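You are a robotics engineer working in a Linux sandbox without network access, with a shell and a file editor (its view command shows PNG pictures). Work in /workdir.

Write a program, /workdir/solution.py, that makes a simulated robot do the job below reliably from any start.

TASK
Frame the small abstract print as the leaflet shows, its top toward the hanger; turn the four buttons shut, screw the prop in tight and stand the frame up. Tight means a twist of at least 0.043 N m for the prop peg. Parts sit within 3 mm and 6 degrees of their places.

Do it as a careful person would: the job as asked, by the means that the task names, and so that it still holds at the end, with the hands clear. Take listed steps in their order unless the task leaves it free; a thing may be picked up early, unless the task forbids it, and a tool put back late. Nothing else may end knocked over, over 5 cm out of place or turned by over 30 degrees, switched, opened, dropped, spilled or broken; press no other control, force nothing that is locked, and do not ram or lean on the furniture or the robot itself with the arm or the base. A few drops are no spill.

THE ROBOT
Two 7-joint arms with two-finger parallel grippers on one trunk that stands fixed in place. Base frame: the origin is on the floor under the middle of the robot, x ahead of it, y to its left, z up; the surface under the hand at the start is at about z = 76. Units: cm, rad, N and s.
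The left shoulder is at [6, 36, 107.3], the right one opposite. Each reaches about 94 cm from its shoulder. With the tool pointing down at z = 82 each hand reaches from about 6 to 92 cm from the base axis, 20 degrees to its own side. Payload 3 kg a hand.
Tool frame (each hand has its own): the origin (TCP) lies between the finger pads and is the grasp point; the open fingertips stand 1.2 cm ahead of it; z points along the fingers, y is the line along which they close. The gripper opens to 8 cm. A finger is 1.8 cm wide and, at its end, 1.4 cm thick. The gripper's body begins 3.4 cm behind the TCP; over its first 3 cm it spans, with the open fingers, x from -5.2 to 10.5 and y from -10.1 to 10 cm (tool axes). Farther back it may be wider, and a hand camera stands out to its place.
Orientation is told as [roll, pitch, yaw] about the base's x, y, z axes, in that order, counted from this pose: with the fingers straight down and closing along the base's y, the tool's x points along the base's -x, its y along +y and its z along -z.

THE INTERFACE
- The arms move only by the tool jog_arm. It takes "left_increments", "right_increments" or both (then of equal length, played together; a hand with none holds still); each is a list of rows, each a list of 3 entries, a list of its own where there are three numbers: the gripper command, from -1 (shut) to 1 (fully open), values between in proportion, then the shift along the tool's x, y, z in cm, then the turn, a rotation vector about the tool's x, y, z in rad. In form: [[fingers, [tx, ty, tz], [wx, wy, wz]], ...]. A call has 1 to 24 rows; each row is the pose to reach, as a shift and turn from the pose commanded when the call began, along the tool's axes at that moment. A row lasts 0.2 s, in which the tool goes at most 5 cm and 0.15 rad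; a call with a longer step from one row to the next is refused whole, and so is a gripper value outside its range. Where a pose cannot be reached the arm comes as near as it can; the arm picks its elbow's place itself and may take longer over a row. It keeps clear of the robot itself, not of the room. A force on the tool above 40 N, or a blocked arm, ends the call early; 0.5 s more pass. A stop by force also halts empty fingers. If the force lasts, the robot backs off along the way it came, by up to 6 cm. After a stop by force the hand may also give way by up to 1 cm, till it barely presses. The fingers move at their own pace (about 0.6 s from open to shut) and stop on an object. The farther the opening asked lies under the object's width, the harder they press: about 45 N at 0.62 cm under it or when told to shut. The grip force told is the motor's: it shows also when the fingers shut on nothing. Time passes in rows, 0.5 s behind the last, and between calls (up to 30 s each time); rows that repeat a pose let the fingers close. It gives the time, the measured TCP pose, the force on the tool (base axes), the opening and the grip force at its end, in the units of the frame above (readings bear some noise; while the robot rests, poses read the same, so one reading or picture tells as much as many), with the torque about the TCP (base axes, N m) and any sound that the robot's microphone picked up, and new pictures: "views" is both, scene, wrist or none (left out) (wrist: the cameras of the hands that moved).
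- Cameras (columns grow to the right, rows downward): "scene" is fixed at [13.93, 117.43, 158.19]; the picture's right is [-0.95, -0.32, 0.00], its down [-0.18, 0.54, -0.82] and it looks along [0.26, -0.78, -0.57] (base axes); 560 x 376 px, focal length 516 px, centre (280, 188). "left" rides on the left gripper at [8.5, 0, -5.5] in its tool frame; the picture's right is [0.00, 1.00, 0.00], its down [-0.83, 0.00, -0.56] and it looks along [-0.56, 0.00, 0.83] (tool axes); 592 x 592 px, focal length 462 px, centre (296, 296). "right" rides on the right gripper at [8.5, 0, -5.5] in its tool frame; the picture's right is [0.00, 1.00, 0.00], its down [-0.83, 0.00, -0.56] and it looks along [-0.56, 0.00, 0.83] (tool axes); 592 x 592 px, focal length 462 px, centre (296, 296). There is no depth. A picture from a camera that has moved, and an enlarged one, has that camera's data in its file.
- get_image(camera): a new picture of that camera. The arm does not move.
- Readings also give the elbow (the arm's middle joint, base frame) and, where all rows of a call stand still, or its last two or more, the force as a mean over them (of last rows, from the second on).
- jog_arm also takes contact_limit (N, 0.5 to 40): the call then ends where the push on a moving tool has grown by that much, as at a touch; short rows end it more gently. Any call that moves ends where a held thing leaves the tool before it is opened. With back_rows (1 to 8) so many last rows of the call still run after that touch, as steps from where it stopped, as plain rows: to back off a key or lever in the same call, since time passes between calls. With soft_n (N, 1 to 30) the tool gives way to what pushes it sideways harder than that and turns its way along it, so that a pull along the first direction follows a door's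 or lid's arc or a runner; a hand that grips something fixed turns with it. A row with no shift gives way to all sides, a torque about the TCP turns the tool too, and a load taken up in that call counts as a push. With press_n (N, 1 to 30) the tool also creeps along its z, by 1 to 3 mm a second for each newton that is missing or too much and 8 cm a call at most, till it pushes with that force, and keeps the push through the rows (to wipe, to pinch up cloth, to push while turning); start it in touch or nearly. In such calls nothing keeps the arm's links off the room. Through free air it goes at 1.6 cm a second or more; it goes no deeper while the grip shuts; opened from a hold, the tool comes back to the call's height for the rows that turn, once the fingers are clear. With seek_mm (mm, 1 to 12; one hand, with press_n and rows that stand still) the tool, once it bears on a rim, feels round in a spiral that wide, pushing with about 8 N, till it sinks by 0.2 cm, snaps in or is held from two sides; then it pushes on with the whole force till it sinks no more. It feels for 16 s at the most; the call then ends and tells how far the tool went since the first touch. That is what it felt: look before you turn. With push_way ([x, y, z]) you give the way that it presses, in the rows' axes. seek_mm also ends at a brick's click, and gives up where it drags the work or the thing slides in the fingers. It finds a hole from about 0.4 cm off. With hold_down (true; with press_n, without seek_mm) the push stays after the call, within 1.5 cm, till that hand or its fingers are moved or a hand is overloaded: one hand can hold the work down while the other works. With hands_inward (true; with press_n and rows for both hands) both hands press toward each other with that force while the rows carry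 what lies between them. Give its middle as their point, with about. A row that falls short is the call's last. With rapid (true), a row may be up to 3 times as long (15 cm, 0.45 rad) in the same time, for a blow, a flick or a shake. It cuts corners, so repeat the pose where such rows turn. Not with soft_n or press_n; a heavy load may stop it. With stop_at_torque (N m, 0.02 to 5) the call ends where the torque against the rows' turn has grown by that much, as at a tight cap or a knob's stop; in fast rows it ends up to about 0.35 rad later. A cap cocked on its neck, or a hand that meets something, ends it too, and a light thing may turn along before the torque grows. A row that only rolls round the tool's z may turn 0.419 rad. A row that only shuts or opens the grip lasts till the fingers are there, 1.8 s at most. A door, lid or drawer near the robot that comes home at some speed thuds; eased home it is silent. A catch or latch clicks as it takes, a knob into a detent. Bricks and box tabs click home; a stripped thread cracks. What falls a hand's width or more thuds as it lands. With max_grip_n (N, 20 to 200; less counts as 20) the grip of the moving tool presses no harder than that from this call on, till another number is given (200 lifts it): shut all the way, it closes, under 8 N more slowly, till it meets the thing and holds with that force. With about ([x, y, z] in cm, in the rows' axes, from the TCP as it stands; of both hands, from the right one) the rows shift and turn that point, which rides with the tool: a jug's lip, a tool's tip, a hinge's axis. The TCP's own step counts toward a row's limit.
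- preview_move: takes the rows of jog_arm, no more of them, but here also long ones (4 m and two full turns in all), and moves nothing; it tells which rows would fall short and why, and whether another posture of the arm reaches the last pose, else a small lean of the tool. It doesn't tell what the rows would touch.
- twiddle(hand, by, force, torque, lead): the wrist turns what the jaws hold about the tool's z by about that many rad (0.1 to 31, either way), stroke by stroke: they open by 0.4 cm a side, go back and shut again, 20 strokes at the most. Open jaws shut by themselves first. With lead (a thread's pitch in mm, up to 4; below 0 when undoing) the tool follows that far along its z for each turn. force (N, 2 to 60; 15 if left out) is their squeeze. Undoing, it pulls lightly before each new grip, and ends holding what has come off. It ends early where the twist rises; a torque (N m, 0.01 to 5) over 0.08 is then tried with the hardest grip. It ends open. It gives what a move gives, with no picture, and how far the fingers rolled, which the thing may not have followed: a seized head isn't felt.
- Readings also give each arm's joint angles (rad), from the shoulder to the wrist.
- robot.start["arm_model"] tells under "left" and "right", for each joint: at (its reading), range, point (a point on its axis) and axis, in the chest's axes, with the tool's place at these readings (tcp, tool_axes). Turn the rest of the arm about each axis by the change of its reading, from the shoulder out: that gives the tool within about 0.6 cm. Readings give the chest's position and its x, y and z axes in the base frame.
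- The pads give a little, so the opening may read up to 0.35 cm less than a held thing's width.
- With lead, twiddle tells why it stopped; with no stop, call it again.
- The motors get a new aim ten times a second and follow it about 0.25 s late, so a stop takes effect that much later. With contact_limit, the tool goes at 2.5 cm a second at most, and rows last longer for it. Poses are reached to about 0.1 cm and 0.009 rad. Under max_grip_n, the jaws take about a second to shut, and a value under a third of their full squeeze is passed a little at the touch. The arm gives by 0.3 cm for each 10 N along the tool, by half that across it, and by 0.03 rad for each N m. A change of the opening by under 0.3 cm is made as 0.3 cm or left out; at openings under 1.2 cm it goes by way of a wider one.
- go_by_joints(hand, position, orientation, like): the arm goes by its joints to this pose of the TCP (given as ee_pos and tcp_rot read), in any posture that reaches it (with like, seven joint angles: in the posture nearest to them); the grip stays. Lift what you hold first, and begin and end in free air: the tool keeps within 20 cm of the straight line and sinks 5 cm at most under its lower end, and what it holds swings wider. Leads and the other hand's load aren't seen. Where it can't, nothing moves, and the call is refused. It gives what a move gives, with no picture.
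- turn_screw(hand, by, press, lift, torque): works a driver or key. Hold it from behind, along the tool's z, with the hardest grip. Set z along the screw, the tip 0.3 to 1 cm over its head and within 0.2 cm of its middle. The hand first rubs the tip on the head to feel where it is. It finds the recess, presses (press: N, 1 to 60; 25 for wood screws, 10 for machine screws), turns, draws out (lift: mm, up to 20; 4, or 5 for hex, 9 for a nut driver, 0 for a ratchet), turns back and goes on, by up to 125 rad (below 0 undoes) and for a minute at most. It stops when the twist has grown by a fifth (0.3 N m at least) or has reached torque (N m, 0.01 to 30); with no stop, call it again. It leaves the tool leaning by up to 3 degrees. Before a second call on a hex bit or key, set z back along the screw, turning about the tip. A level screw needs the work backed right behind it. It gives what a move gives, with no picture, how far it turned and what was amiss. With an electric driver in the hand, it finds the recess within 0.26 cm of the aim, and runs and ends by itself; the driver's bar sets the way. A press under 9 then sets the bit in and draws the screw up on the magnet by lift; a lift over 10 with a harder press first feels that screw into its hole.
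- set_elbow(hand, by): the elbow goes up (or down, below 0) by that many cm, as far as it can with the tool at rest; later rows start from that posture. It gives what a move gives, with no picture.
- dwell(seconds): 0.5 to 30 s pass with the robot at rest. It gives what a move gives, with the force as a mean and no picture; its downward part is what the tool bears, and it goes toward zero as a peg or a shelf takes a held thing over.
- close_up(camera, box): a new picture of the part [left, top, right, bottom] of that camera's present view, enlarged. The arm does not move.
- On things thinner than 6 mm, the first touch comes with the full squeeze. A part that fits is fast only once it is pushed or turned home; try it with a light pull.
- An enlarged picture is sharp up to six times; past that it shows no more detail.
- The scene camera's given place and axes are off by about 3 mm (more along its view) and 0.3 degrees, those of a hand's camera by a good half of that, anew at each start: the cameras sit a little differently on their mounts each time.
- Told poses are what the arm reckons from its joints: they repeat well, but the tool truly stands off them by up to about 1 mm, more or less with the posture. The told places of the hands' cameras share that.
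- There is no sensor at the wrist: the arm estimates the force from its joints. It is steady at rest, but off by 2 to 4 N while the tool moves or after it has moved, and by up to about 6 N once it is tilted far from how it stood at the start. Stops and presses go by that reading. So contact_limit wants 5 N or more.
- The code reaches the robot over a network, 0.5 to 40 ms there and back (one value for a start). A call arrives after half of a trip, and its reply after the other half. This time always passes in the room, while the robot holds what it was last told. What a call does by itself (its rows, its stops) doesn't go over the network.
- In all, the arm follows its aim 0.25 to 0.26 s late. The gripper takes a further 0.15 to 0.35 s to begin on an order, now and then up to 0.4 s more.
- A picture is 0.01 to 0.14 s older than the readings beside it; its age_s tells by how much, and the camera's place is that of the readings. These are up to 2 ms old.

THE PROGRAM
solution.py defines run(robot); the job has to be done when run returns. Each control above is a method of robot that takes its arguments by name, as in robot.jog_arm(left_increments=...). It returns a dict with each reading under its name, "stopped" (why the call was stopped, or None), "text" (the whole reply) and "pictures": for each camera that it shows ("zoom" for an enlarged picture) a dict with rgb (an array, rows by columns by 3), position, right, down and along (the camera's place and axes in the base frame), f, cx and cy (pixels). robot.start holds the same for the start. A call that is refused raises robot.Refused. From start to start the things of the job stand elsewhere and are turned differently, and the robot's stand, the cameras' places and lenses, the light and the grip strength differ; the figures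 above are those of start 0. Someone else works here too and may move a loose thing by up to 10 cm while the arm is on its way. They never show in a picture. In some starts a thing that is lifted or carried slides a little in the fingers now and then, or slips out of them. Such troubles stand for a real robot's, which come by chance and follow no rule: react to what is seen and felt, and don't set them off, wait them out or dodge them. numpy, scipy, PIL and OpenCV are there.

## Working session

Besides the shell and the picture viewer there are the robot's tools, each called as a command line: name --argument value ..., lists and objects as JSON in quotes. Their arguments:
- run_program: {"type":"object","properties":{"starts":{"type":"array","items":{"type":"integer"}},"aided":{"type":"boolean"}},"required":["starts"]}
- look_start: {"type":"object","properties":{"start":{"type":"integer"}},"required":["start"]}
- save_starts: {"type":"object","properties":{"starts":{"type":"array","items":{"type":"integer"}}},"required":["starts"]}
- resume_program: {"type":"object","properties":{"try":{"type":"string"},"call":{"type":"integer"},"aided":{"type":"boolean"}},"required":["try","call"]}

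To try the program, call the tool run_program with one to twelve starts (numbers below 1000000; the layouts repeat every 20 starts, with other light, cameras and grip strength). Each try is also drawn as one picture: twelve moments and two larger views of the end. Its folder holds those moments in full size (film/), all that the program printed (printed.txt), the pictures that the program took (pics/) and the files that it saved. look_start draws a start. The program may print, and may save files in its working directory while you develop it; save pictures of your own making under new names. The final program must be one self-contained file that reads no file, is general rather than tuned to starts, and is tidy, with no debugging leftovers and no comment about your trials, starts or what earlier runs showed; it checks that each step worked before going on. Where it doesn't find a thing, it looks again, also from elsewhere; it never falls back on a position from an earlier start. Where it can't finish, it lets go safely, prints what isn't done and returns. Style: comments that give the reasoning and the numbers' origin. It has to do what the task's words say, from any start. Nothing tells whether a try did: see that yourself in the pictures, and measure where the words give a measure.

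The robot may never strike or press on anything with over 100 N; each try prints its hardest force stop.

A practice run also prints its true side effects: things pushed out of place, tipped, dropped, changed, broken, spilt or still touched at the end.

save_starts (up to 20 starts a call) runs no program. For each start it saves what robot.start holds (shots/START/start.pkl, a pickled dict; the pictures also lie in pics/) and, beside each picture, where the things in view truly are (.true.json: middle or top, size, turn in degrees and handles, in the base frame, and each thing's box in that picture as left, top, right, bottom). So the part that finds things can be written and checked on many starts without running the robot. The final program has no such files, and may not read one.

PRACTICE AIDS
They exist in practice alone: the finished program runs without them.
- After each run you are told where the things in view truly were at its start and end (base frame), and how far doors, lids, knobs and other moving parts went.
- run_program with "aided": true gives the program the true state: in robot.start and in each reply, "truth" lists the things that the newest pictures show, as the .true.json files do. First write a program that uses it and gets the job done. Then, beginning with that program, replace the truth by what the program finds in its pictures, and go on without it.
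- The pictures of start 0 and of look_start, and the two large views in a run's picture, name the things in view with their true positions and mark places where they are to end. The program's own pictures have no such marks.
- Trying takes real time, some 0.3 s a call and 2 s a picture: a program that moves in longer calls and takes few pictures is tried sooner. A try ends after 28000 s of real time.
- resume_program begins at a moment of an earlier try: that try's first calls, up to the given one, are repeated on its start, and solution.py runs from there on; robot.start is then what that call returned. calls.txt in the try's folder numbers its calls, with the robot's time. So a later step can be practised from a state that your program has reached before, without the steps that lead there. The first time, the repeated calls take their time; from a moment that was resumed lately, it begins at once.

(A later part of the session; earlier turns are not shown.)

run_program --starts '[59,72,53,41,45,42,43,44]' --aided true

```text
start 59: the program ran to its end; ended at 662 s after 290 calls; force stops 0; side effects: none; picture: runs/051_start59/film.png
truly, at the start (base frame, cm): small photo frame middle [52.1, 3.8, 77.1], turned -84.0 degrees; small pane middle [37.2, 38.2, 78.7], turned -95.0 degrees; window mount middle [35.9, 22.3, 78.7], turned -95.0 degrees; small abstract print middle [36.5, -20.3, 78.7], turned -90.0 degrees; small backing board middle [36.6, -36.3, 79.2], turned 90.0 degrees; prop peg middle [49.2, -28.1, 80.7], turned -90.0 degrees; lower left turn button middle [45.4, 10.4, 78.6], turned to 0.0 degrees (shut 0.0, open 180.0); print board middle [39.0, -28.3, 77.6], turned -90.0 degrees; upper left turn button middle [55.9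, 11.4, 78.6], turned to 0.0 degrees (shut 0.0, open 180.0); spray bottle trigger middle [52.4, 43.6, 98.5], turned to -0.0 degrees (shut 0.0, open 20.0); checked cloth middle [59.9, -38.2, 76.6], its own corners [[66.4, -42.8, 76.5], [68.1, -45.6, 76.3], [68.6, -45.0, 76.1], [60.2, -37.1, 77.0]], 26% lying open; spray bottle middle [53.0, 40.0, 89.5], turned -80.0 degrees; lower right turn button middle [48.9, -3.8, 78.6], turned to 0.0 degrees (shut 0.0, open 180.0); pane board middle [36.5, 30.3, 77.3], turned -95.0 degrees; dry-wipe marker middle [57.6, 29.6, 76.9], turned -108.0 degrees; sand abstract print middle [70.6, -23.3, 76.0], its own corners [[56.4, -11.9, 76.0], [55.2, -32.9, 76.0], [84.8, -34.7, 76.0], [86.1, -13.7, 76.0]], 100% lying open
truly, at the end (base frame, cm): small photo frame middle [50.9, -0.9, 86.3], turned 90.0 degrees; small pane middle [50.8, -0.8, 86.2], turned -90.0 degrees; window mount middle [51.1, -0.8, 86.1], turned -90.0 degrees; small abstract print middle [51.4, -0.8, 86.0], turned -90.0 degrees; small backing board middle [52.2, -0.9, 86.0], turned 90.0 degrees; prop peg middle [53.8, -0.9, 77.7], turned -84.0 degrees; spray bottle trigger middle [52.4, 43.6, 98.5], turned to -0.0 degrees (shut 0.0, open 20.0); spray bottle middle [53.0, 40.0, 89.5], turned -80.0 degrees; pane board middle [36.5, 30.3, 77.3], turned -95.0 degrees
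truly, parts that move: lower left turn button turns from 0 (shut) to 180 (open) degrees: 0 at the start, 0 to 89.3 on the way, 89.3 at the end; upper left turn button turns from 0 (shut) to 180 (open) degrees: 0 at the start, 0 to 90.4 on the way, 90.4 at the end; spray bottle trigger turns from 0 (shut) to 20 (open) degrees: -0 at the start, -0 to -0 on the way, -0 at the end; lower right turn button turns from 0 (shut) to 180 (open) degrees: 0 at the start, 0 to 93.1 on the way, 93.1 at the end; upper right turn button turns from 0 (shut) to 180 (open) degrees: 0 at the start, 0 to 92.1 on the way, 92.1 at the end; left table drawer slides from 0 (shut) to 340 (open) mm: 0 at the start, 0 to 0 on the way, 0 at the end; right table drawer slides from 0 (shut) to 340 (open) mm: 0 at the start, 0 to 0 on the way, 0 at the end
The print is framed and the frame stands.
pinch  0.03 0.04  0.01 0.01 pinch  -0.00 0.02  0.28 -0.00 0.02 b1 b4 b6 b5 pm0.11 pm0.08 pm0.03 pm0.02 tilt 37/0.72 tilt 109/0.76

start 72: the program ran to its end; ended at 674 s after 290 calls; force stops 0; side effects: none; picture: runs/051_start72/film.png
truly, at the start (base frame, cm): small photo frame middle [37.4, 17.0, 77.1], turned 89.0 degrees; small pane middle [32.2, 51.1, 78.7], turned -90.0 degrees; window mount middle [32.1, 35.1, 78.7], turned -90.0 degrees; small abstract print middle [31.0, -4.3, 78.7], turned -92.0 degrees; prop peg middle [43.5, -12.8, 80.7], turned -92.0 degrees; spray bottle trigger middle [47.4, 58.6, 98.5], turned to -0.0 degrees (shut 0.0, open 20.0); spray bottle middle [48.0, 55.0, 89.5], turned -80.0 degrees; dry-wipe marker middle [52.6, 44.6, 76.9], turned -108.0 degrees; lower left turn button middle [43.3, 9.7, 78.6], turned to 0.0 degrees (shut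 0.0, open 180.0); marker cap middle [57.5, 43.0, 76.9], turned -108.0 degrees; tumbler middle [63.0, 46.0, 80.6], turned -90.0 degrees; print board middle [33.2, -12.4, 77.6], turned -92.0 degrees; sand abstract print middle [65.6, -8.3, 76.0], its own corners [[51.5, 3.1, 76.0], [50.2, -17.9, 76.0], [79.8, -19.7, 76.0], [81.1, 1.3, 76.0]], 100% lying open; kitten print middle [65.9, -8.2, 76.1], its own corners [[51.6, 3.1, 76.1], [50.5, -17.9, 76.1], [80.1, -19.4, 76.1], [81.2, 1.5, 76.1]], 100% lying open; rust abstract print middle [66.1, -8.1, 76.1], its own corners [[51.7, 3.1, 76.1], [50.7, -17.9, 76.1], [80.4, -19.2, 76.1], [81.4, 1.8, 76.1]], 100% lying open; upper left turn button middle [32.8, 9.8, 78.6], turned to 0.0 degrees (shut 0.0, open 180.0)
truly, at the end (base frame, cm): small photo frame middle [45.5, 14.9, 86.3], turned 90.0 degrees; small pane middle [45.5, 15.0, 86.2], turned -90.0 degrees; window mount middle [45.8, 15.0, 86.1], turned -90.0 degrees; small abstract print middle [46.1, 15.0, 86.0], turned -90.0 degrees; small backing board middle [46.9, 15.0, 86.0], turned 90.0 degrees; prop peg middle [48.5, 15.0, 77.7], turned -85.0 degrees; spray bottle trigger middle [47.4, 58.6, 98.5], turned to -0.0 degrees (shut 0.0, open 20.0); spray bottle middle [48.0, 55.0, 89.5], turned -80.0 degrees; pane board middle [32.1, 43.1, 77.3], turned -90.0 degrees; upper right turn button middle [48.7, 21.1, 91.0], turned to 92.3 degrees (shut 0.0, open 180.0); dry-wipe marker middle [52.6, 44.6, 76.9], turned -108.0 degrees
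truly, parts that move: spray bottle trigger turns from 0 (shut) to 20 (open) degrees: -0 at the start, -0 to -0 on the way, -0 at the end; lower left turn button turns from 0 (shut) to 180 (open) degrees: 0 at the start, 0 to 91.3 on the way, 91.3 at the end; upper left turn button turns from 0 (shut) to 180 (open) degrees: 0 at the start, 0 to 92 on the way, 92 at the end; lower right turn button turns from 0 (shut) to 180 (open) degrees: 0 at the start, 0 to 91.6 on the way, 91.6 at the end; upper right turn button turns from 0 (shut) to 180 (open) degrees: 0 at the start, 0 to 92.3 on the way, 92.3 at the end; desk lamp switch slides from 0 (shut) to 2 (open) mm: -0 at the start, -0 to -0 on the way, -0 at the end; left table drawer slides from 0 (shut) to 340 (open) mm: 0 at the start, 0 to 0 on the way, 0 at the end
The print is framed and the frame stands.
pinch  0.02 0.04  -0.01 0.02 pinch REFUSED  0.01 0.01  -0.07 -0.02 b-1 b-1 b-0 b0 pm0.17 pm0.00 pm0.01 tilt 30/0.16 tilt 38/0.80 tilt 109/0.77

start 53: the program ran to its end; ended at 625 s after 277 calls; force stops 0; side effects: none; picture: runs/051_start53/film.png
truly, at the start (base frame, cm): small photo frame middle [35.8, 12.1, 77.1], turned 75.0 degrees; small pane middle [32.1, 48.4, 78.7], turned -91.0 degrees; window mount middle [32.0, 32.4, 78.7], turned -91.0 degrees; small abstract print middle [31.6, -12.6, 78.7], turned -90.0 degrees; small backing board middle [31.5, -28.6, 79.2], turned 90.0 degrees; prop peg middle [44.4, -20.7, 80.7], turned -90.0 degrees; lower left turn button middle [39.8, 3.6, 78.6], turned to 0.0 degrees (shut 0.0, open 180.0); upper left turn button middle [29.6, 6.3, 78.6], turned to 0.0 degrees (shut 0.0, open 180.0); sand abstract print middle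 [65.7, -13.3, 76.0], its own corners [[51.5, -1.9, 76.0], [50.2, -22.9, 76.0], [79.9, -24.6, 76.0], [81.1, -3.7, 76.0]], 100% lying open; kitten print middle [65.9, -13.1, 76.1], its own corners [[51.6, -1.9, 76.1], [50.5, -22.9, 76.1], [80.1, -24.4, 76.1], [81.2, -3.4, 76.1]], 100% lying open; rust abstract print middle [66.1, -13.0, 76.1], its own corners [[51.7, -1.9, 76.1], [50.7, -22.9, 76.1], [80.4, -24.2, 76.1], [81.4, -3.2, 76.1]], 100% lying open; print board middle [34.1, -20.7, 77.6], turned -90.0 degrees; spray bottle middle [48.0, 50.0, 89.5], turned -80.0 degrees; upper right turn button middle [31.3, 20.7, 78.6], turned to 0.0 degrees (shut 0.0, open 180.0); lower right turn button middle [41.5, 18.1, 78.6], turned to 0.0 degrees (shut 0.0, open 180.0); checked cloth middle [54.9, -28.2, 76.6], its own corners [[61.4, -32.8, 76.5], [63.1, -35.6, 76.3], [63.7, -35.0, 76.1], [55.2, -27.1, 77.0]], 26% lying open
truly, at the end (base frame, cm): small photo frame middle [45.9, 8.6, 86.3], turned 90.0 degrees; small pane middle [45.8, 8.7, 86.2], turned -90.0 degrees; window mount middle [46.1, 8.7, 86.1], turned -90.0 degrees; small abstract print middle [46.4, 8.7, 86.0], turned -90.0 degrees; small backing board middle [47.2, 8.6, 85.9], turned 90.0 degrees; prop peg middle [48.8, 8.6, 77.7], turned -86.0 degrees; spray bottle middle [48.0, 50.0, 89.5], turned -80.0 degrees; pane board middle [32.1, 40.4, 77.3], turned -91.0 degrees; dry-wipe marker middle [52.6, 39.6, 76.9], turned -108.0 degrees
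truly, parts that move: lower left turn button turns from 0 (shut) to 180 (open) degrees: 0 at the start, 0 to 91.3 on the way, 91.3 at the end; upper left turn button turns from 0 (shut) to 180 (open) degrees: 0 at the start, 0 to 91.1 on the way, 91.1 at the end; upper right turn button turns from 0 (shut) to 180 (open) degrees: 0 at the start, 0 to 92.2 on the way, 92.2 at the end; lower right turn button turns from 0 (shut) to 180 (open) degrees: 0 at the start, 0 to 92 on the way, 92 at the end; left table drawer slides from 0 (shut) to 340 (open) mm: 0 at the start, 0 to 0 on the way, 0 at the end; right table drawer slides from 0 (shut) to 340 (open) mm: 0 at the start, 0 to 0 on the way, 0 at the end
The print is framed and the frame stands.
pinch  0.06 0.04  0.04 0.06 pinch REFUSED  0.03 0.03  0.03 0.02 b-0 b0 b1 b1 pm0.12 pm0.04 pm0.04 tilt 38/0.88 tilt 109/0.79

start 41: the program ran to its end; ended at 345 s after 184 calls; force stops 0; side effects: none; picture: runs/051_start41/film.png
truly, at the start (base frame, cm): small photo frame middle [43.1, 6.0, 77.1], turned 80.0 degrees; small pane middle [36.3, 40.7, 78.7], turned -88.0 degrees; window mount middle [36.9, 24.7, 78.7], turned -88.0 degrees; small abstract print middle [37.0, -13.8, 78.8], turned -89.0 degrees; small backing board middle [37.3, -29.8, 79.3], turned 91.0 degrees; prop peg middle [49.8, -21.6, 80.8], turned -89.0 degrees; spray bottle trigger middle [52.4, 48.6, 98.5], turned to -0.0 degrees (shut 0.0, open 20.0); checked cloth middle [59.8, -33.3, 76.6], its own corners [[66.5, -37.8, 76.5], [68.1, -40.7, 76.3], [68.7, -40.0, 76.1], [60.2, -32.2, 76.9]], 26% lying open; print board middle [39.7, -21.7, 77.6], turned -89.0 degrees; sand abstract print middle [70.6, -18.3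, 76.0], its own corners [[56.4, -6.9, 76.0], [55.2, -27.9, 76.0], [84.8, -29.7, 76.0], [86.1, -8.7, 76.0]], 100% lying open; kitten print middle [70.8, -18.2, 76.1], its own corners [[56.6, -6.9, 76.1], [55.5, -27.9, 76.1], [85.1, -29.4, 76.1], [86.2, -8.5, 76.1]], 100% lying open; rust abstract print middle [71.1, -18.1, 76.1], its own corners [[56.7, -6.9, 76.1], [55.7, -27.9, 76.1], [85.4, -29.2, 76.1], [86.4, -8.2, 76.1]], 100% lying open; spray bottle middle [53.0, 45.0, 89.5], turned -80.0 degrees; lower right turn button middle [48.3, 12.4, 78.6], turned to 0.0 degrees (shut 0.0, open 180.0); upper right turn button middle [38.0, 14.2, 78.6], turned to 0.0 degrees (shut 0.0, open 180.0); dry-wipe marker middle [57.6, 34.6, 76.9], turned -108.0 degrees
truly, at the end (base frame, cm): small photo frame middle [49.4, 6.7, 77.1], turned 94.0 degrees; small pane middle [49.4, 6.7, 77.1], turned -86.0 degrees; window mount middle [49.4, 6.6, 77.4], turned -86.0 degrees; small abstract print middle [49.4, 6.8, 77.7], turned -86.0 degrees; small backing board middle [37.4, -29.5, 79.3], turned 91.0 degrees; prop peg middle [49.8, -21.5, 80.8], turned -90.0 degrees; spray bottle trigger middle [52.4, 48.6, 98.5], turned to -0.0 degrees (shut 0.0, open 20.0); spray bottle middle [53.0, 45.0, 89.5], turned -80.0 degrees; pane board middle [36.6, 32.7, 77.3], turned -88.0 degrees
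truly, parts that move: spray bottle trigger turns from 0 (shut) to 20 (open) degrees: -0 at the start, -0 to -0 on the way, -0 at the end; lower right turn button turns from 0 (shut) to 180 (open) degrees: 0 at the start, 0 to 0 on the way, 0 at the end; upper right turn button turns from 0 (shut) to 180 (open) degrees: 0 at the start, 0 to 0 on the way, 0 at the end; upper left turn button turns from 0 (shut) to 180 (open) degrees: 0 at the start, 0 to 0 on the way, 0 at the end; lower left turn button turns from 0 (shut) to 180 (open) degrees: 0 at the start, 0 to 0 on the way, 0 at the end; left table drawer slides from 0 (shut) to 340 (open) mm: 0 at the start, 0 to 0 on the way, 0 at the end
Stopped: the print does not lie flat in the frame. Not done: the print, the backing, the buttons, the peg, standing the frame up.
pinch  0.03 0.03  0.04 0.02 pinch FAILED pinch FAILED pinch  0.34 0.32 0.34

start 45: the program ran to its end; ended at 659 s after 289 calls; force stops 0; side effects: none; picture: runs/051_start45/film.png
truly, at the start (base frame, cm): small photo frame middle [53.0, 20.0, 77.1], turned 90.0 degrees; small pane middle [46.1, 53.1, 78.7], turned -92.0 degrees; window mount middle [45.5, 37.1, 78.7], turned -92.0 degrees; small abstract print middle [46.3, 2.5, 78.7], turned -88.0 degrees; small backing board middle [47.0, -13.5, 79.2], turned 92.0 degrees; prop peg middle [59.3, -5.1, 80.7], turned -87.0 degrees; print board middle [49.1, -5.4, 77.6], turned -88.0 degrees; spray bottle trigger middle [62.4, 63.6, 98.5], turned to -0.0 degrees (shut 0.0, open 20.0); upper left turn button middle [48.5, 12.8, 78.6], turned to 0.0 degrees (shut 0.0, open 180.0); spray bottle middle [63.0, 60.0, 89.5], turned -80.0 degrees; lower left turn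 button middle [59.0, 12.8, 78.6], turned to 0.0 degrees (shut 0.0, open 180.0); lower right turn button middle [57.0, 27.2, 78.6], turned to 0.0 degrees (shut 0.0, open 180.0); pane board middle [45.8, 45.1, 77.3], turned -92.0 degrees; upper right turn button middle [46.5, 27.2, 78.6], turned to 0.0 degrees (shut 0.0, open 180.0); checked cloth middle [69.8, -18.2, 76.6], its own corners [[76.4, -22.8, 76.5], [78.1, -25.6, 76.3], [78.6, -25.0, 76.1], [70.2, -17.1, 77.0]], 26% lying open; dry-wipe marker middle [67.6, 49.6, 76.9], turned -108.0 degrees
truly, at the end (base frame, cm): small photo frame middle [61.0, 18.1, 86.3], turned 90.0 degrees; small pane middle [61.0, 18.2, 86.2], turned -90.0 degrees; window mount middle [61.3, 18.2, 86.1], turned -90.0 degrees; small abstract print middle [61.6, 18.2, 86.0], turned -90.0 degrees; small backing board middle [62.4, 18.1, 86.0], turned 90.0 degrees; prop peg middle [64.0, 18.1, 77.7], turned -86.0 degrees; spray bottle trigger middle [62.4, 63.6, 98.5], turned to -0.0 degrees (shut 0.0, open 20.0); pane board middle [45.8, 45.1, 77.3], turned -92.0 degrees; spray bottle middle [63.0, 60.0, 89.5], turned -80.0 degrees
truly, parts that move: spray bottle trigger turns from 0 (shut) to 20 (open) degrees: -0 at the start, -0 to -0 on the way, -0 at the end; upper left turn button turns from 0 (shut) to 180 (open) degrees: 0 at the start, 0 to 88.6 on the way, 88.6 at the end; lower left turn button turns from 0 (shut) to 180 (open) degrees: 0 at the start, 0 to 86.4 on the way, 86.4 at the end; lower right turn button turns from 0 (shut) to 180 (open) degrees: 0 at the start, 0 to 93 on the way, 93 at the end; upper right turn button turns from 0 (shut) to 180 (open) degrees: 0 at the start, 0 to 93.5 on the way, 93.5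 at the end; left table drawer slides from 0 (shut) to 340 (open) mm: 0 at the start, 0 to 0 on the way, 0 at the end; right table drawer slides from 0 (shut) to 340 (open) mm: 0 at the start, 0 to 0 on the way, 0 at the end
24 SHORT right [ 55.7  20.4 103.9] [ 49.1  20.  110.9]  can: row 4 (row 4: the arm is stretched; short by 2.0 cm and 0.035 rad)']
276 SHORT left [ 35.   12.  116.7] [ 35.5  12.9 116.1] can: row 8 (row 8: the arm would meet the other arm; short by 1.2 cm and 0.035 rad)']
The print is framed and the frame stands.
pinch  0.05 0.05  0.04 0.05 pinch REFUSED  0.04 0.03  0.06 0.07 b1 b6 b7 b6 pm0.08 pm0.05 pm0.00 tilt 40/0.64 REFUSED tilt 109/0.77

start 42: the program ran to its end; ended at 658 s after 285 calls; force stops 0; side effects: none; picture: runs/051_start42/film.png
truly, at the start (base frame, cm): small photo frame middle [61.2, 18.2, 77.1], turned 89.0 degrees; small pane middle [50.4, 51.7, 78.7], turned -89.0 degrees; window mount middle [50.8, 35.7, 78.7], turned -89.0 degrees; small abstract print middle [52.3, -4.7, 78.7], turned -95.0 degrees; small backing board middle [50.9, -20.7, 79.2], turned 85.0 degrees; prop peg middle [64.3, -13.7, 80.7], turned -95.0 degrees; pane board middle [50.6, 43.7, 77.3], turned -89.0 degrees; upper right turn button middle [54.7, 25.4, 78.6], turned to 0.0 degrees (shut 0.0, open 180.0); spray bottle middle [68.0, 55.0, 89.5], turned -80.0 degrees; lower right turn button middle [65.2, 25.3, 78.6], turned to 0.0 degrees (shut 0.0, open 180.0); print board middle [54.1, -12.9, 77.6], turned -95.0 degrees; upper left turn button middle [56.6, 11.0, 78.6], turned to 0.0 degrees (shut 0.0, open 180.0); dry-wipe marker middle [72.6, 44.6, 76.9], turned -108.0 degrees; lower left turn button middle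 [67.1, 10.9, 78.6], turned to 0.0 degrees (shut 0.0, open 180.0); left table drawer middle [59.7, 29.0, 67.1], slid to 0.0 (shut 0.0, open 34.0); marker cap middle [77.5, 43.0, 76.9], turned -108.0 degrees
truly, at the end (base frame, cm): small photo frame middle [66.8, 13.7, 86.3], turned 90.0 degrees; small pane middle [66.7, 13.8, 86.2], turned -90.0 degrees; window mount middle [67.0, 13.8, 86.1], turned -90.0 degrees; small abstract print middle [67.3, 13.8, 86.0], turned -90.0 degrees; small backing board middle [68.1, 13.7, 85.9], turned 90.0 degrees; prop peg middle [69.8, 13.7, 77.7], turned -82.0 degrees; pane board middle [50.6, 43.7, 77.3], turned -89.0 degrees
truly, parts that move: upper right turn button turns from 0 (shut) to 180 (open) degrees: 0 at the start, 0 to 91.8 on the way, 91.8 at the end; lower right turn button turns from 0 (shut) to 180 (open) degrees: 0 at the start, 0 to 92.4 on the way, 92.4 at the end; upper left turn button turns from 0 (shut) to 180 (open) degrees: 0 at the start, 0 to 90 on the way, 89.9 at the end; lower left turn button turns from 0 (shut) to 180 (open) degrees: 0 at the start, 0 to 87.9 on the way, 87.8 at the end; left table drawer slides from 0 (shut) to 340 (open) mm: 0 at the start, 0 to 0 on the way, 0 at the end
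24 SHORT right [ 58.2  18.2 105. ] [ 52.2  18.  114.4]  can: row 3 (row 3: the arm is stretched; short by 3.7 cm and 0.035 rad)']
26 SHORT right [ 59.5  27.1 102.9] [ 55.4  22.  109.2]  can: row 6 (row 6: the arm is stretched; short by 1.6 cm and 0.122 rad)']
The print is framed and the frame stands.
pinch  0.01 0.01  0.02 0.01 pinch  -0.01 0.01  -0.02 0.01 b-0 b3 b5 b4 pm0.09 pm0.01 pm0.05 tilt 38/0.83 tilt 109/0.75

start 43: the program ran to its end; ended at 649 s after 289 calls; force stops 0; side effects: none; picture: runs/051_start43/film.png
truly, at the start (base frame, cm): small photo frame middle [65.6, 4.6, 77.1], turned 91.0 degrees; small pane middle [57.3, 38.8, 78.7], turned -92.0 degrees; window mount middle [56.7, 22.8, 78.7], turned -92.0 degrees; small abstract print middle [57.2, -18.0, 78.7], turned -90.0 degrees; small backing board middle [57.3, -34.0, 79.2], turned 90.0 degrees; prop peg middle [69.9, -26.0, 80.7], turned -90.0 degrees; upper right turn button middle [58.9, 11.6, 78.6], turned to 0.0 degrees (shut 0.0, open 180.0); lower right turn button middle [69.4, 11.9, 78.6], turned to 0.0 degrees (shut 0.0, open 180.0); pane board middle [57.0, 30.8, 77.3], turned -92.0 degrees; print board middle [59.7, -25.9, 77.6], turned -90.0 degrees; upper left turn button middle [61.2, -2.7, 78.6], turned to 0.0 degrees (shut 0.0, open 180.0); lower left turn button middle [71.7, -2.5, 78.6], turned to 0.0 degrees (shut 0.0, open 180.0); checked cloth middle [79.9, -33.2, 76.6], its own corners [[86.4, -37.8, 76.5], [88.1, -40.6, 76.3], [88.6, -40.0, 76.1], [80.2, -32.1, 77.0]], 26% lying open; spray bottle middle [73.0, 45.0, 89.5], turned -80.0 degrees; left table drawer middle [64.7, 19.0, 67.1], slid to 0.0 (shut 0.0, open 34.0); dry-wipe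 marker middle [77.6, 34.6, 76.9], turned -108.0 degrees
truly, at the end (base frame, cm): small photo frame middle [71.2, 1.2, 86.3], turned 90.0 degrees; small pane middle [71.2, 1.3, 86.2], turned -90.0 degrees; window mount middle [71.4, 1.3, 86.1], turned -90.0 degrees; small abstract print middle [71.7, 1.3, 86.0], turned -90.0 degrees; small backing board middle [72.5, 1.3, 86.0], turned 90.0 degrees; prop peg middle [74.1, 1.3, 77.7], turned -83.0 degrees
truly, parts that move: upper right turn button turns from 0 (shut) to 180 (open) degrees: 0 at the start, 0 to 91.1 on the way, 91.1 at the end; lower right turn button turns from 0 (shut) to 180 (open) degrees: 0 at the start, 0 to 91.6 on the way, 91.6 at the end; upper left turn button turns from 0 (shut) to 180 (open) degrees: 0 at the start, 0 to 90.4 on the way, 90.4 at the end; lower left turn button turns from 0 (shut) to 180 (open) degrees: 0 at the start, 0 to 87.7 on the way, 87.6 at the end; left table drawer slides from 0 (shut) to 340 (open) mm: 0 at the start, 0 to 0 on the way, 0 at the end; right table drawer slides from 0 (shut) to 340 (open) mm: 0 at the start, 0 to 0 on the way, 0 at the end
The print is framed and the frame stands.
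pinch  0.02 0.03  0.01 0.01 pinch  0.01 0.02  -0.00 0.01 b2 b6 b7 b7 pm0.09 pm0.05 pm0.03 tilt 37/0.71 tilt 109/0.79

start 44: the program ran to its end; ended at 642 s after 277 calls; force stops 0; side effects: none; picture: runs/051_start44/film.png
truly, at the start (base frame, cm): small photo frame middle [38.6, 1.2, 77.1], turned -89.0 degrees; small pane middle [37.7, 37.0, 78.7], turned -89.0 degrees; window mount middle [37.9, 21.0, 78.7], turned -89.0 degrees; small abstract print middle [37.3, -18.6, 78.8], turned -89.0 degrees; small backing board middle [37.7, -34.5, 79.3], turned 92.0 degrees; prop peg middle [50.1, -26.3, 80.8], turned -88.0 degrees; print board middle [40.0, -26.5, 77.7], turned -89.0 degrees; framing leaflet middle [75.0, 6.8, 88.4], turned -90.0 degrees; marker cap middle [62.5, 28.0, 76.9], turned -108.0 degrees; tumbler middle [68.0, 31.0, 80.6], turned -90.0 degrees; dry-wipe marker middle [57.6, 29.6, 76.9], turned -108.0 degrees; upper left turn button middle [43.0, 8.4, 78.6], turned to 0.0 degrees (shut 0.0, open 180.0); spray bottle trigger middle [52.4, 43.6, 98.5], turned to -0.0 degrees (shut 0.0, open 20.0); spray bottle middle [53.0, 40.0, 89.5], turned -80.0 degrees; checked cloth middle [59.8, -38.2, 76.6], its own corners [[66.4, -42.8, 76.5], [68.1, -45.6, 76.3], [68.6, -45.0, 76.1], [60.2, -37.1, 77.0]], 26% lying open; upper right turn button middle [45.2, -5.9, 78.6], turned to -0.0 degrees (shut 0.0, open 180.0)
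truly, at the end (base frame, cm): small photo frame middle [51.8, -0.5, 86.3], turned 90.0 degrees; small pane middle [51.8, -0.4, 86.2], turned -90.0 degrees; window mount middle [52.1, -0.4, 86.1], turned -90.0 degrees; small abstract print middle [52.3, -0.4, 86.0], turned -90.0 degrees; small backing board middle [53.2, -0.4, 85.9], turned 90.0 degrees; prop peg middle [54.8, -0.4, 77.7], turned -85.0 degrees; spray bottle trigger middle [52.4, 43.6, 98.5], turned to -0.0 degrees (shut 0.0, open 20.0); spray bottle middle [53.0, 40.0, 89.5], turned -80.0 degrees
truly, parts that move: upper left turn button turns from 0 (shut) to 180 (open) degrees: 0 at the start, 0 to 89.8 on the way, 89.7 at the end; spray bottle trigger turns from 0 (shut) to 20 (open) degrees: -0 at the start, -0 to -0 on the way, -0 at the end; upper right turn button turns from 0 (shut) to 180 (open) degrees: -0 at the start, -0 to 91.9 on the way, 91.9 at the end; lower left turn button turns from 0 (shut) to 180 (open) degrees: 0 at the start, 0 to 88.7 on the way, 88.7 at the end; lower right turn button turns from 0 (shut) to 180 (open) degrees: 0 at the start, 0 to 93 on the way, 93 at the end; left table drawer slides from 0 (shut) to 340 (open) mm: 0 at the start, 0 to 0 on the way, 0 at the end; right table drawer slides from 0 (shut) to 340 (open) mm: 0 at the start, 0 to 0 on the way, 0 at the end
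The print is framed and the frame stands.
pinch  0.03 0.02  0.01 0.02 pinch  -0.00 0.01  0.38 0.01 0.01 b-1 b2 b4 b4 pm0.26 pm0.03 pm0.04 tilt 37/0.68 tilt 109/0.82
```

```bash
cd /workdir; wc -l src/*.py; cat src/a_core.py
```

```text
  162 src/a_core.py
  306 src/b_vision.py
  693 src/c_steps.py
 1161 total
import math
from collections import namedtuple

import cv2
import numpy as np
from scipy.optimize import least_squares
from scipy.spatial.transform import Rotation

# Lengths are in cm and angles in rad, in the base frame unless said otherwise.
X, Y, Z = np.eye(3)
deg = math.radians
DOWN = np.diag([-1.0, 1.0, -1.0])            # tool axes at roll = pitch = yaw = 0
CAMERA_AT = np.array([8.5, 0.0, -5.5])       # hand camera in the tool frame
CAMERA_AXES = np.array([[0, 1, 0], [-0.8274, 0, -0.5616], [-0.5616, 0, 0.8274]]).T
TIP = 1.2                                    # the fingertips stand this far ahead of the TCP


class Trouble(Exception):
    """A step did not work; the message says which."""


class Lost(Trouble):
    """The thing in the hand has slipped out of it."""


def unit(v):
    return np.asarray(v, float) / np.linalg.norm(v)


def turn(axis, angle):
    return Rotation.from_rotvec(unit(axis) * angle).as_matrix()


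def rotvec(R):
    return Rotation.from_matrix(R).as_rotvec()


def wrap(angle, period=2 * math.pi):
    return (angle + period / 2) % period - period / 2


class Pose:
    """A rigid placement: origin p, axes in the columns of R."""

    def __init__(self, p, R=np.eye(3)):
        self.p, self.R = np.array(p, float), np.array(R, float)

    def __call__(self, points):
        return np.asarray(points, float) @ self.R.T + self.p

    def __mul__(self, other):
        return Pose(self(other.p), self.R @ other.R)

    def inv(self):
        return Pose(-self.R.T @ self.p, self.R.T)

    def shifted(self, d):
        return Pose(self.p + d, self.R)

    def turned(self, axis, angle, about):
        Q = turn(axis, angle)
        return Pose(about + Q @ (self.p - about), Q @ self.R)

    @property
    def yaw(self):
        return math.atan2(self.R[1, 0], self.R[0, 0])


def nudge(v):
    """The pose of a shift v[:3] and a rotation vector v[3:]."""
    return Pose(v[:3], Rotation.from_rotvec(v[3:]).as_matrix())


def level(x, y, z, yaw):
    return Pose([x, y, z], turn(Z, yaw))


class Hand:
    """One arm with its gripper and camera."""

    def __init__(self, cell, name):
        self.cell, self.name = cell, name
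        self.side = 1 if name == "left" else -1
        self.aim, self.asked = self.pose, self.read("opening")   # what was last commanded
        self.mount_error = Pose([0, 0, 0])                       # true camera in the told camera's axes

    def read(self, key):
        return self.cell.last[f"{self.name}_{key}"]

    @property
    def pose(self):
        return Pose(self.read("ee_pos"), Rotation.from_euler("xyz", self.read("tcp_rot")).as_matrix() @ DOWN)

    @property
    def loaded(self):
        """Told to shut, the fingers are still apart. The thinnest part reads 0.2 between the pads."""
        return self.asked == 0 and self.read("opening") > 0.1

    def rows(self, poses, openings):
        steps = [self.aim.inv() * pose for pose in poses]
        return [[float(np.clip(w / 4 - 1, -1, 1)), s.p.tolist(), rotvec(s.R).tolist()] for s, w in zip(steps, openings)]

    def follow(self, poses, openings=None, **options):
        """Go through the poses, one row each. Returns why the arm stopped early, or None."""
        openings = [self.asked] * len(poses) if openings is None else openings
        for i in range(0, len(poses), 24):
            rows = self.rows(poses[i:i + 24], openings[i:i + 24])
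            reply = self.cell.call("jog_arm", **{f"{self.name}_increments": rows}, **options)
            self.aim, self.asked = poses[i + len(rows) - 1], openings[i + len(rows) - 1]
            if reply["stopped"] or "out of reach" in reply["text"]:
                self.aim = self.pose
                return reply["stopped"] or "out of reach"
        return None

    def move(self, *goals, step=4.0, **options):
        """Go to the goals in turn, in straight lines."""
        return self.follow([q for a, b in zip((self.aim,) + goals, goals) for q in line(a, b, step)], **options)

    def swing(self, goal, like):
        """Go to the goal by the joints, in the posture nearest to `like`."""
        try:
            reply = self.cell.call("go_by_joints", hand=self.name, position=goal.p.tolist(), like=like,
                                   orientation=Rotation.from_matrix(goal.R @ DOWN).as_euler("xyz").tolist())
            self.aim = self.pose if reply["stopped"] else goal
        except self.cell.robot.Refused:
            pass    # nothing has moved, and the posture it has will serve

    def jaws(self, opening, **options):
        return self.follow([self.aim], [opening], **options)


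def close(a, b, shift, angle):
    return np.linalg.norm(a.p - b.p) < shift and np.linalg.norm(rotvec(a.R.T @ b.R)) < angle


def line(a, b, step):
    """Poses from a (left out) to b, in steps that a row allows (5 cm, 0.15 rad)."""
    w = rotvec(b.R @ a.R.T)
    n = max(1, math.ceil(np.linalg.norm(b.p - a.p) / step), math.ceil(np.linalg.norm(w) / 0.13))
    return [Pose(a.p + (b.p - a.p) * s, Rotation.from_rotvec(w * s).as_matrix() @ a.R) for s in np.arange(1, n + 1) / n]


class Cell:
    """The robot and its newest readings."""

    def __init__(self, robot):
        self.robot, self.last = robot, robot.start
        self.left, self.right = Hand(self, "left"), Hand(self, "right")

    def call(self, name, **arguments):
        reply = getattr(self.robot, name)(**arguments)
        if "left_ee_pos" in reply:
            self.last = reply
        return reply


def camera_pose(eye, target, down=X):
    """The tool pose that puts its camera at eye, looking at target, with the picture's down toward `down`."""
    along = unit(np.subtract(target, eye))
    down = unit(down - along * (down @ along))
    R = np.array([np.cross(down, along), down, along]).T @ CAMERA_AXES.T
    return Pose(np.asarray(eye) - R @ CAMERA_AT, R)
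```

```bash
cd /workdir; cat src/b_vision.py
```

```text
# ---------------------------------------------------------------- the parts
# Sizes were measured in close pictures. A part's x runs along its length toward the picture's
# bottom (away from the hanger), and its origin is the middle of its upper face as it lies.
TABLE = 76.0
FRAME = np.array([10.55, 8.0])       # half sizes
REBATE = np.array([9.0, 6.45])
PLATE = np.array([8.9, 6.35])        # pane, mount, print and backing alike: 1 mm of play a side
WINDOW = np.array([6.95, 4.62])
THICK = 0.3
BOSS = 7.25                          # from the backing's middle
BOSS_RADIUS, BOSS_HEIGHT = 1.1, 1.0
PEG_RADIUS, PEG_LENGTH = 0.6, 8.3
FRAME_DEPTH = 2.2
ON_RAILS = TABLE + 2.6 + THICK       # upper face of a plate on its rails

# Everything that has to be found is bluer (or, the backing, redder) than what surrounds it, so
# edges are sought in blue minus red, which shadows hardly change.
COOL = np.array([-1.0, 0.0, 1.0])
YELLOW = np.array([0.0, 1.5, -1.5])
BRIGHT = np.ones(3) / 3 ** 0.5
ANY = np.zeros(3)


class View:
    """A hand camera's picture with the camera's place."""

    def __init__(self, picture, mount_error):
        self.rgb = picture["rgb"].astype(np.float32)
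        self.f, self.centre = picture["f"], np.array([picture["cx"], picture["cy"]])
        self.told = Pose(picture["position"], np.array([picture[k] for k in ("right", "down", "along")]).T)
        self.camera = self.told * mount_error

    def project(self, points, camera=None):
        q = (camera or self.camera).inv()(points)
        return self.centre + self.f * q[..., :2] / np.maximum(q[..., 2:], 1e-3)

    def sample(self, pixels):
        """Colours at the pixels; NaN outside the picture."""
        grid = (pixels - 0.5).astype(np.float32).reshape(-1, pixels.shape[-2], 2)
        colours = cv2.remap(self.rgb, grid, None, cv2.INTER_LINEAR, borderValue=[np.nan] * 3)
        return colours.reshape(pixels.shape[:-1] + (3,))

    def colour(self, pose, middle, half):
        """The mean colour of a rectangle on a part's face."""
        ticks = np.linspace(-1, 1, 9)
        spots = np.stack(np.meshgrid(ticks * half[0], ticks * half[1], [0]), -1)[:, :, 0] + middle
        return self.sample(self.project(pose(spots))).mean((0, 1))

    def coolness(self, pose, middle, half):
        colour = self.colour(pose, middle, half)
        return colour @ COOL / colour.sum()


def sides(half):
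    """For each side of a rectangle: its middle, its outward normal and half its run."""
    for axis in (0, 1):
        for sign in (1, -1):
            out = np.eye(3)[axis] * sign
            yield out * half[axis], out, np.eye(3)[1 - axis] * half[1 - axis]


def pieces(middle, out, run, tint):
    """An edge cut into pieces of about 2 cm, less 0.5 cm at each corner: (middle, half run, normal, tint)."""
    length = np.linalg.norm(run) - 0.5
    n = max(2, round(length))
    return [(middle + unit(run) * length * (2 * i + 1 - n) / n, unit(run) * length / n, out, tint) for i in range(n)]


def outline(half, eye, tint, hole=False):
    """The edges of a plate that show against the background from eye: where a side face shows, its far edge."""
    edges = []
    for middle, out, run in sides(half):
        out = -out if hole else out
        face_shows = (eye - middle) @ out > 0
        lower = face_shows == (eye[2] > 0)
        edges += pieces(middle - Z * THICK * lower, out, run, tint)
    return edges


def cool_edges(eye):
    return outline(PLATE, eye, COOL)


def mount_edges(eye):
    return outline(PLATE, eye, BRIGHT) + outline(WINDOW, eye, COOL, hole=True)


def plain_edges(eye):
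    return outline(PLATE, eye, ANY)


def backing_edges(eye):
    return [piece for side in sides(PLATE) for piece in pieces(*side, YELLOW)]


def full_frame_edges(eye):
    """The outer edge of the frame's back: lighter than a side face, bluer than the table."""
    return [piece for middle, out, run in sides(FRAME) for piece in pieces(middle, out, run, BRIGHT if (eye - middle) @ out > 0 else COOL)]


def frame_edges(eye):
    """The same, with the rebate's rim where its wall shows."""
    walls = [(middle, -out, run) for middle, out, run in sides(REBATE) if (eye - middle) @ out < 0]
    return full_frame_edges(eye) + [piece for wall in walls for piece in pieces(*wall, BRIGHT)]


def flank_edges(eye):
    """The front and back edges of the frame's side faces that show."""
    faces = [(middle, run) for middle, out, run in sides(FRAME) if (eye - middle) @ out > 0]
    return [piece for middle, run in faces for z, out in ((0, Z), (-FRAME_DEPTH, -Z)) for piece in pieces(middle + Z * z, out, run, COOL)]


def shank_edges(eye):
    """The two sides of the peg's lower half; its origin is the tip of its thread."""
    across = unit(np.cross(Z, eye))
    return [piece for out in (across, -across) for piece in pieces(out * PEG_RADIUS + Z * 2.8, out, Z * 2.3, -BRIGHT)]


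def peg_edges(eye):
    """The sides and the round top of the peg where it sticks out of its block."""
    across, ball = unit(np.cross(Z, eye)), Z * (PEG_LENGTH - PEG_RADIUS)
    up = unit(np.cross(eye - ball, across))
    edges = [piece for out in (across, -across) for piece in pieces(out * PEG_RADIUS + Z * 5.3, out, Z * 2.8, -BRIGHT)]
    for a in np.linspace(-1, 1, 5):
        out, run = up * math.cos(a) + across * math.sin(a), across * math.cos(a) - up * math.sin(a)
        edges.append((ball + out * PEG_RADIUS, run * 0.08, out, -BRIGHT))
    return edges


def boss_edges(eye):
    """The boss's outline: its top's rim on the far side, its foot on the near one."""
    outs = [turn(Z, a) @ X for a in np.arange(16) * math.pi / 8]
    return [(out * BOSS_RADIUS - Z * BOSS_HEIGHT * (out @ eye > 0), np.cross(Z, out) * 0.12, out, -BRIGHT) for out in outs]


# flank: how far a side face may seem to stick out; turn: how far round the search goes.
Part = namedtuple("Part", "name edges half tint flank turn")
THE_FRAME = Part("frame", frame_edges, FRAME, COOL, 1.2, deg(90))
THE_FULL_FRAME = THE_FRAME._replace(edges=full_frame_edges)
THE_PANE = Part("pane", cool_edges, PLATE, COOL, 0, deg(30))
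THE_MOUNT = Part("window mount", mount_edges, PLATE, COOL, 0, deg(30))
THE_PRINT = Part("print", cool_edges, PLATE, COOL, 0, deg(30))
THE_BACKING = Part("backing", plain_edges, PLATE, YELLOW, 0, deg(30))


class Edges:
    """A part's edges as one view should show them, and the picture's answer across each piece."""

    STEP = 0.5   # px between samples across an edge

    def __init__(self, view, model, pose, reach):
        self.view = view
        middle, run, out, tint = map(np.array, zip(*model(pose.inv()(view.camera.p))))
        self.points, self.out = middle, out
        spots = view.project(pose(middle[:, None] + run[:, None] * np.linspace(-0.9, 0.9, 14)[:, None]))
        self.pixels = view.project(pose(middle))
        way = spots[:, -1] - spots[:, 0]
        normal = way[:, ::-1] * [1, -1] / np.linalg.norm(way, axis=1, keepdims=True)
        self.normal = normal * np.sign(np.sum(normal * (view.project(pose(middle + out * 0.1)) - self.pixels), 1))[:, None]
        self.offsets = np.arange(-reach, reach + 0.01, self.STEP)
        across = np.arange(-reach - 1, reach + 1.01, self.STEP)
        profile = view.sample(spots[:, :, None] + self.normal[:, None, None] * across[:, None]).mean(1)
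        inside, outside = profile[:, :-4], profile[:, 4:]
        step = (inside - outside) / (np.nan_to_num(profile).mean((1, 2))[:, None, None] + 20)
        self.answer = np.nan_to_num(np.where(tint.any(1)[:, None], np.maximum(np.sum(step * tint[:, None], 2), 0), np.linalg.norm(step, axis=2)))

    def shift(self, pose, camera=None):
        """How far each piece has moved across itself, in px, with the part at this pose."""
        return np.sum((self.view.project(pose(self.points), camera) - self.pixels) * self.normal, 1)

    def peaks(self):
        """Where each piece's strongest answer lies, and a weight that is 0 if there is no clear edge."""
        rows, k = np.arange(len(self.answer)), np.argmax(self.answer[:, 1:-1], 1) + 1
        a, b, c = (self.answer[rows, k + i] for i in (-1, 0, 1))
        clear = (b >= a) & (b >= c) & (b > 0.025)    # grain gives about 0.01
        where = self.offsets[k] + self.STEP * (a - c) / np.minimum(2 * (a - 2 * b + c), -1e-9)
        return np.where(clear, where, 0), clear * np.minimum(b / 0.08, 1)


def in_plane(x, y, yaw):
    return nudge(np.array([x, y, 0, 0, 0, yaw]))


def sweep(view, model, pose, shift, angle):
    """The best pose on a grid of shifts and turns in the part's own plane."""
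    scale = view.f / np.linalg.norm(view.camera.p - pose.p)
    edges = Edges(view, model, pose, math.ceil(scale * (shift + 10 * angle)) + 2)
    slope = np.array([edges.shift(pose * in_plane(*d)) for d in np.eye(3) * 0.01]) / 0.01
    s, a = np.linspace(-shift, shift, 31), np.linspace(-angle, angle, 25)
    grid = np.stack(np.meshgrid(s, s, a), -1).reshape(-1, 3)
    index = np.clip(np.rint((grid @ slope - edges.offsets[0]) / edges.STEP).astype(int), 0, len(edges.offsets) - 1)
    # The root keeps one strong edge from outvoting several faint ones.
    score = np.sqrt(edges.answer)[np.arange(len(edges.answer)), index].sum(1)
    return pose * in_plane(*grid[np.argmax(score)])


GRAIN = 0.3   # px: so well a clear piece of edge is found
SWELL = 0.5   # px: by about so much a camera's blur shifts all of a part's edges outward or inward
FLAT = np.array([5, 5, 1e-3, 1e-5, 1e-5, 1])    # spreads for a part known to lie flat at its height
LOOSE = np.array([5, 5, 0.3, 0.005, 0.005, 1])  # the same, seen by a camera whose place is less sure


def fit(view, model, pose, shift=1.0, angle=deg(4), spread=FLAT):
    """Fit the model's edges to the picture, from within shift and angle of the pose.

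    spread is how far the part may be off in each of its six freedoms. Returns the pose and, for
    each side, the share of its pieces that lie on an edge in the picture.
    """
    while shift > 0.25:
        pose = sweep(view, model, pose, shift, angle)
        shift, angle = shift / 3, angle / 3
    v = np.zeros(7)
    for reach in (3, 2.5, 2.5):
        edges = Edges(view, model, pose * nudge(v[:6] * spread), reach)
        where, weight = edges.peaks()

        def misfit(v):
            return edges.shift(pose * nudge(v[:6] * spread)) + v[6] * SWELL - where
        v = least_squares(lambda v: np.r_[misfit(v) * weight / GRAIN, v], v, loss="soft_l1").x
    hit = (weight > 0) & (np.abs(misfit(v)) < 1)
    side = np.argmax(edges.out @ np.array([X, -X, Y, -Y]).T, 1)
    return pose * nudge(v[:6] * spread), np.array([hit[side == k].mean() for k in np.unique(side)])


def fit_loosely(view, model, pose):
    """A fit for a camera that is not yet calibrated: things may seem 1 cm nearer or farther than they are."""
    return max((fit(view, model, pose.shifted(Z * dz), spread=LOOSE) for dz in (0, 0.6, -0.6)), key=lambda found: found[1].sum())


def sound(hits):
    """A true fit has nearly all pieces on edges, but one side may be hidden; a false one has under half."""
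    return np.sort(hits)[1:].mean() >= 0.75 and np.sort(hits)[1] >= 0.55


def still_there(view, frame):
    """Whether a piece of an end and of a long side of the frame, half hidden under a hand, show where they should."""
    pose, hits = fit(view, full_frame_edges, frame, 0)
    return hits.reshape(2, 2).max(1).min() > 0.2 and close(pose, frame, 0.2, deg(1.5))


def search(view, part, around, reach):
    """The part's rough pose within reach of `around`: where each half of each side differs from what lies outside it."""
    cell, margin = 0.25, 56
    n = round(reach / cell)
    ticks = np.arange(-n - margin, n + margin + 1) * cell
    grid = np.stack(np.meshgrid(ticks, ticks, [0], indexing="ij"), -1)[:, :, 0]
    best = (-np.inf, around)
    for yaw in np.arange(-part.turn, part.turn + 0.01, deg(3)):
        pose = around * in_plane(0, 0, yaw)
        colours = view.sample(view.project(pose(grid)))
        shade = np.nan_to_num(colours @ part.tint / (colours.sum(2) + 30)).astype(np.float32)
        steps = []
        for middle, out, run in sides(part.half):
            mean = cv2.blur(shade, np.rint(np.abs(out * 0.75 + run * 0.8) / cell).astype(int)[1::-1].tolist())
            for at in (middle - run / 2, middle + run / 2):
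                (a, b, _), (c, d, _) = (np.rint((at + out * w) / cell).astype(int) + margin for w in (-0.6, part.flank + 0.6))
                steps.append(mean[a:a + 2 * n + 1, b:b + 2 * n + 1] - mean[c:c + 2 * n + 1, d:d + 2 * n + 1])
        score = np.sqrt(np.maximum(steps, 0)).mean(0) + np.sqrt(np.maximum(np.min(steps, 0), 0))
        i, j = np.unravel_index(np.argmax(score), score.shape)
        if score[i, j] > best[0]:
            best = score[i, j], pose * in_plane((i - n) * cell, (j - n) * cell, 0)
    return best[1]


def find_peg(view, around, reach):
    """The peg's pose within reach of `around`, and the share of its edges that show.

    It is first sought as a line that is darker than what lies to both sides of it and beyond its top.
    """
    ticks = np.arange(-reach, reach + 0.01, 0.2)
    axes = around + np.stack(np.meshgrid(ticks, ticks, np.linspace(2.8, 8, 9)), -1).reshape(-1, 9, 3)
    across = unit(np.cross(Z, view.camera.p - around))
    onward = unit(np.cross(view.camera.p - around, across))
    left, middle, right, beyond = (view.sample(view.project(axes + d)).sum(2) + 30 for d in (-across, 0, across, onward * 0.8))
    darker = np.nan_to_num(1 - np.c_[middle / np.minimum(left, right), np.repeat(middle[:, -1:] / beyond[:, -1:], 3, 1)])
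    waist = axes[np.argmax(np.sqrt(np.maximum(darker, 0)).mean(1)), 4]
    # It stands loosely in its hole and may lean by 5 degrees.
    guesses = [Pose(waist, turn(Y, deg(lean))) * Pose(Z * (around[2] - waist[2])) for lean in (0, -4, 4)]
    fits = [fit(view, peg_edges, guess, 0.5, 0, np.array([5, 5, 1e-3, 0.03, 0.05, 1e-5])) for guess in guesses]
    return max(((pose, hits.mean()) for pose, hits in fits), key=lambda found: found[1])


def best_supported(view, model, poses):
    """Of the poses, the one whose edges show best, and the share of its pieces that do."""
    shares = [np.mean(weight * (1 - np.abs(where) / 12)) for where, weight in (Edges(view, model, pose, 4).peaks() for pose in poses)]
    return poses[np.argmax(shares)], max(shares)


def calibrate(views, frame):
    """How the camera sits on its mount, from views of the frame all round. Returns that and the frame's pose."""
    seen = [Edges(view, frame_edges, fit_loosely(view, frame_edges, frame)[0], 2) for view in views]
    peaks = [edges.peaks() for edges in seen]
    # The mount is told to about 1.5 mm (more along the view) and 0.2 degrees, each pose of the arm to about 0.3 mm.
    spread = np.r_[0.15, 0.15, 0.35, [deg(0.2)] * 3]

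    def misfit(v):
        mount, pose = nudge(v[:6] * spread), frame * in_plane(*v[6:9])
        parts = [v[:6], v[9:]]
        for edges, (where, weight), arm in zip(seen, peaks, v[10:].reshape(-1, 6) * np.repeat([0.03, deg(0.03)], 3)):
            parts.append((edges.shift(pose, edges.view.told * mount * nudge(arm)) + v[9] * SWELL - where) * weight / GRAIN)
        return np.concatenate(parts)

    v = least_squares(misfit, np.zeros(10 + 6 * len(views)), loss="soft_l1").x
    return nudge(v[:6] * spread), frame * in_plane(*v[6:9])
```

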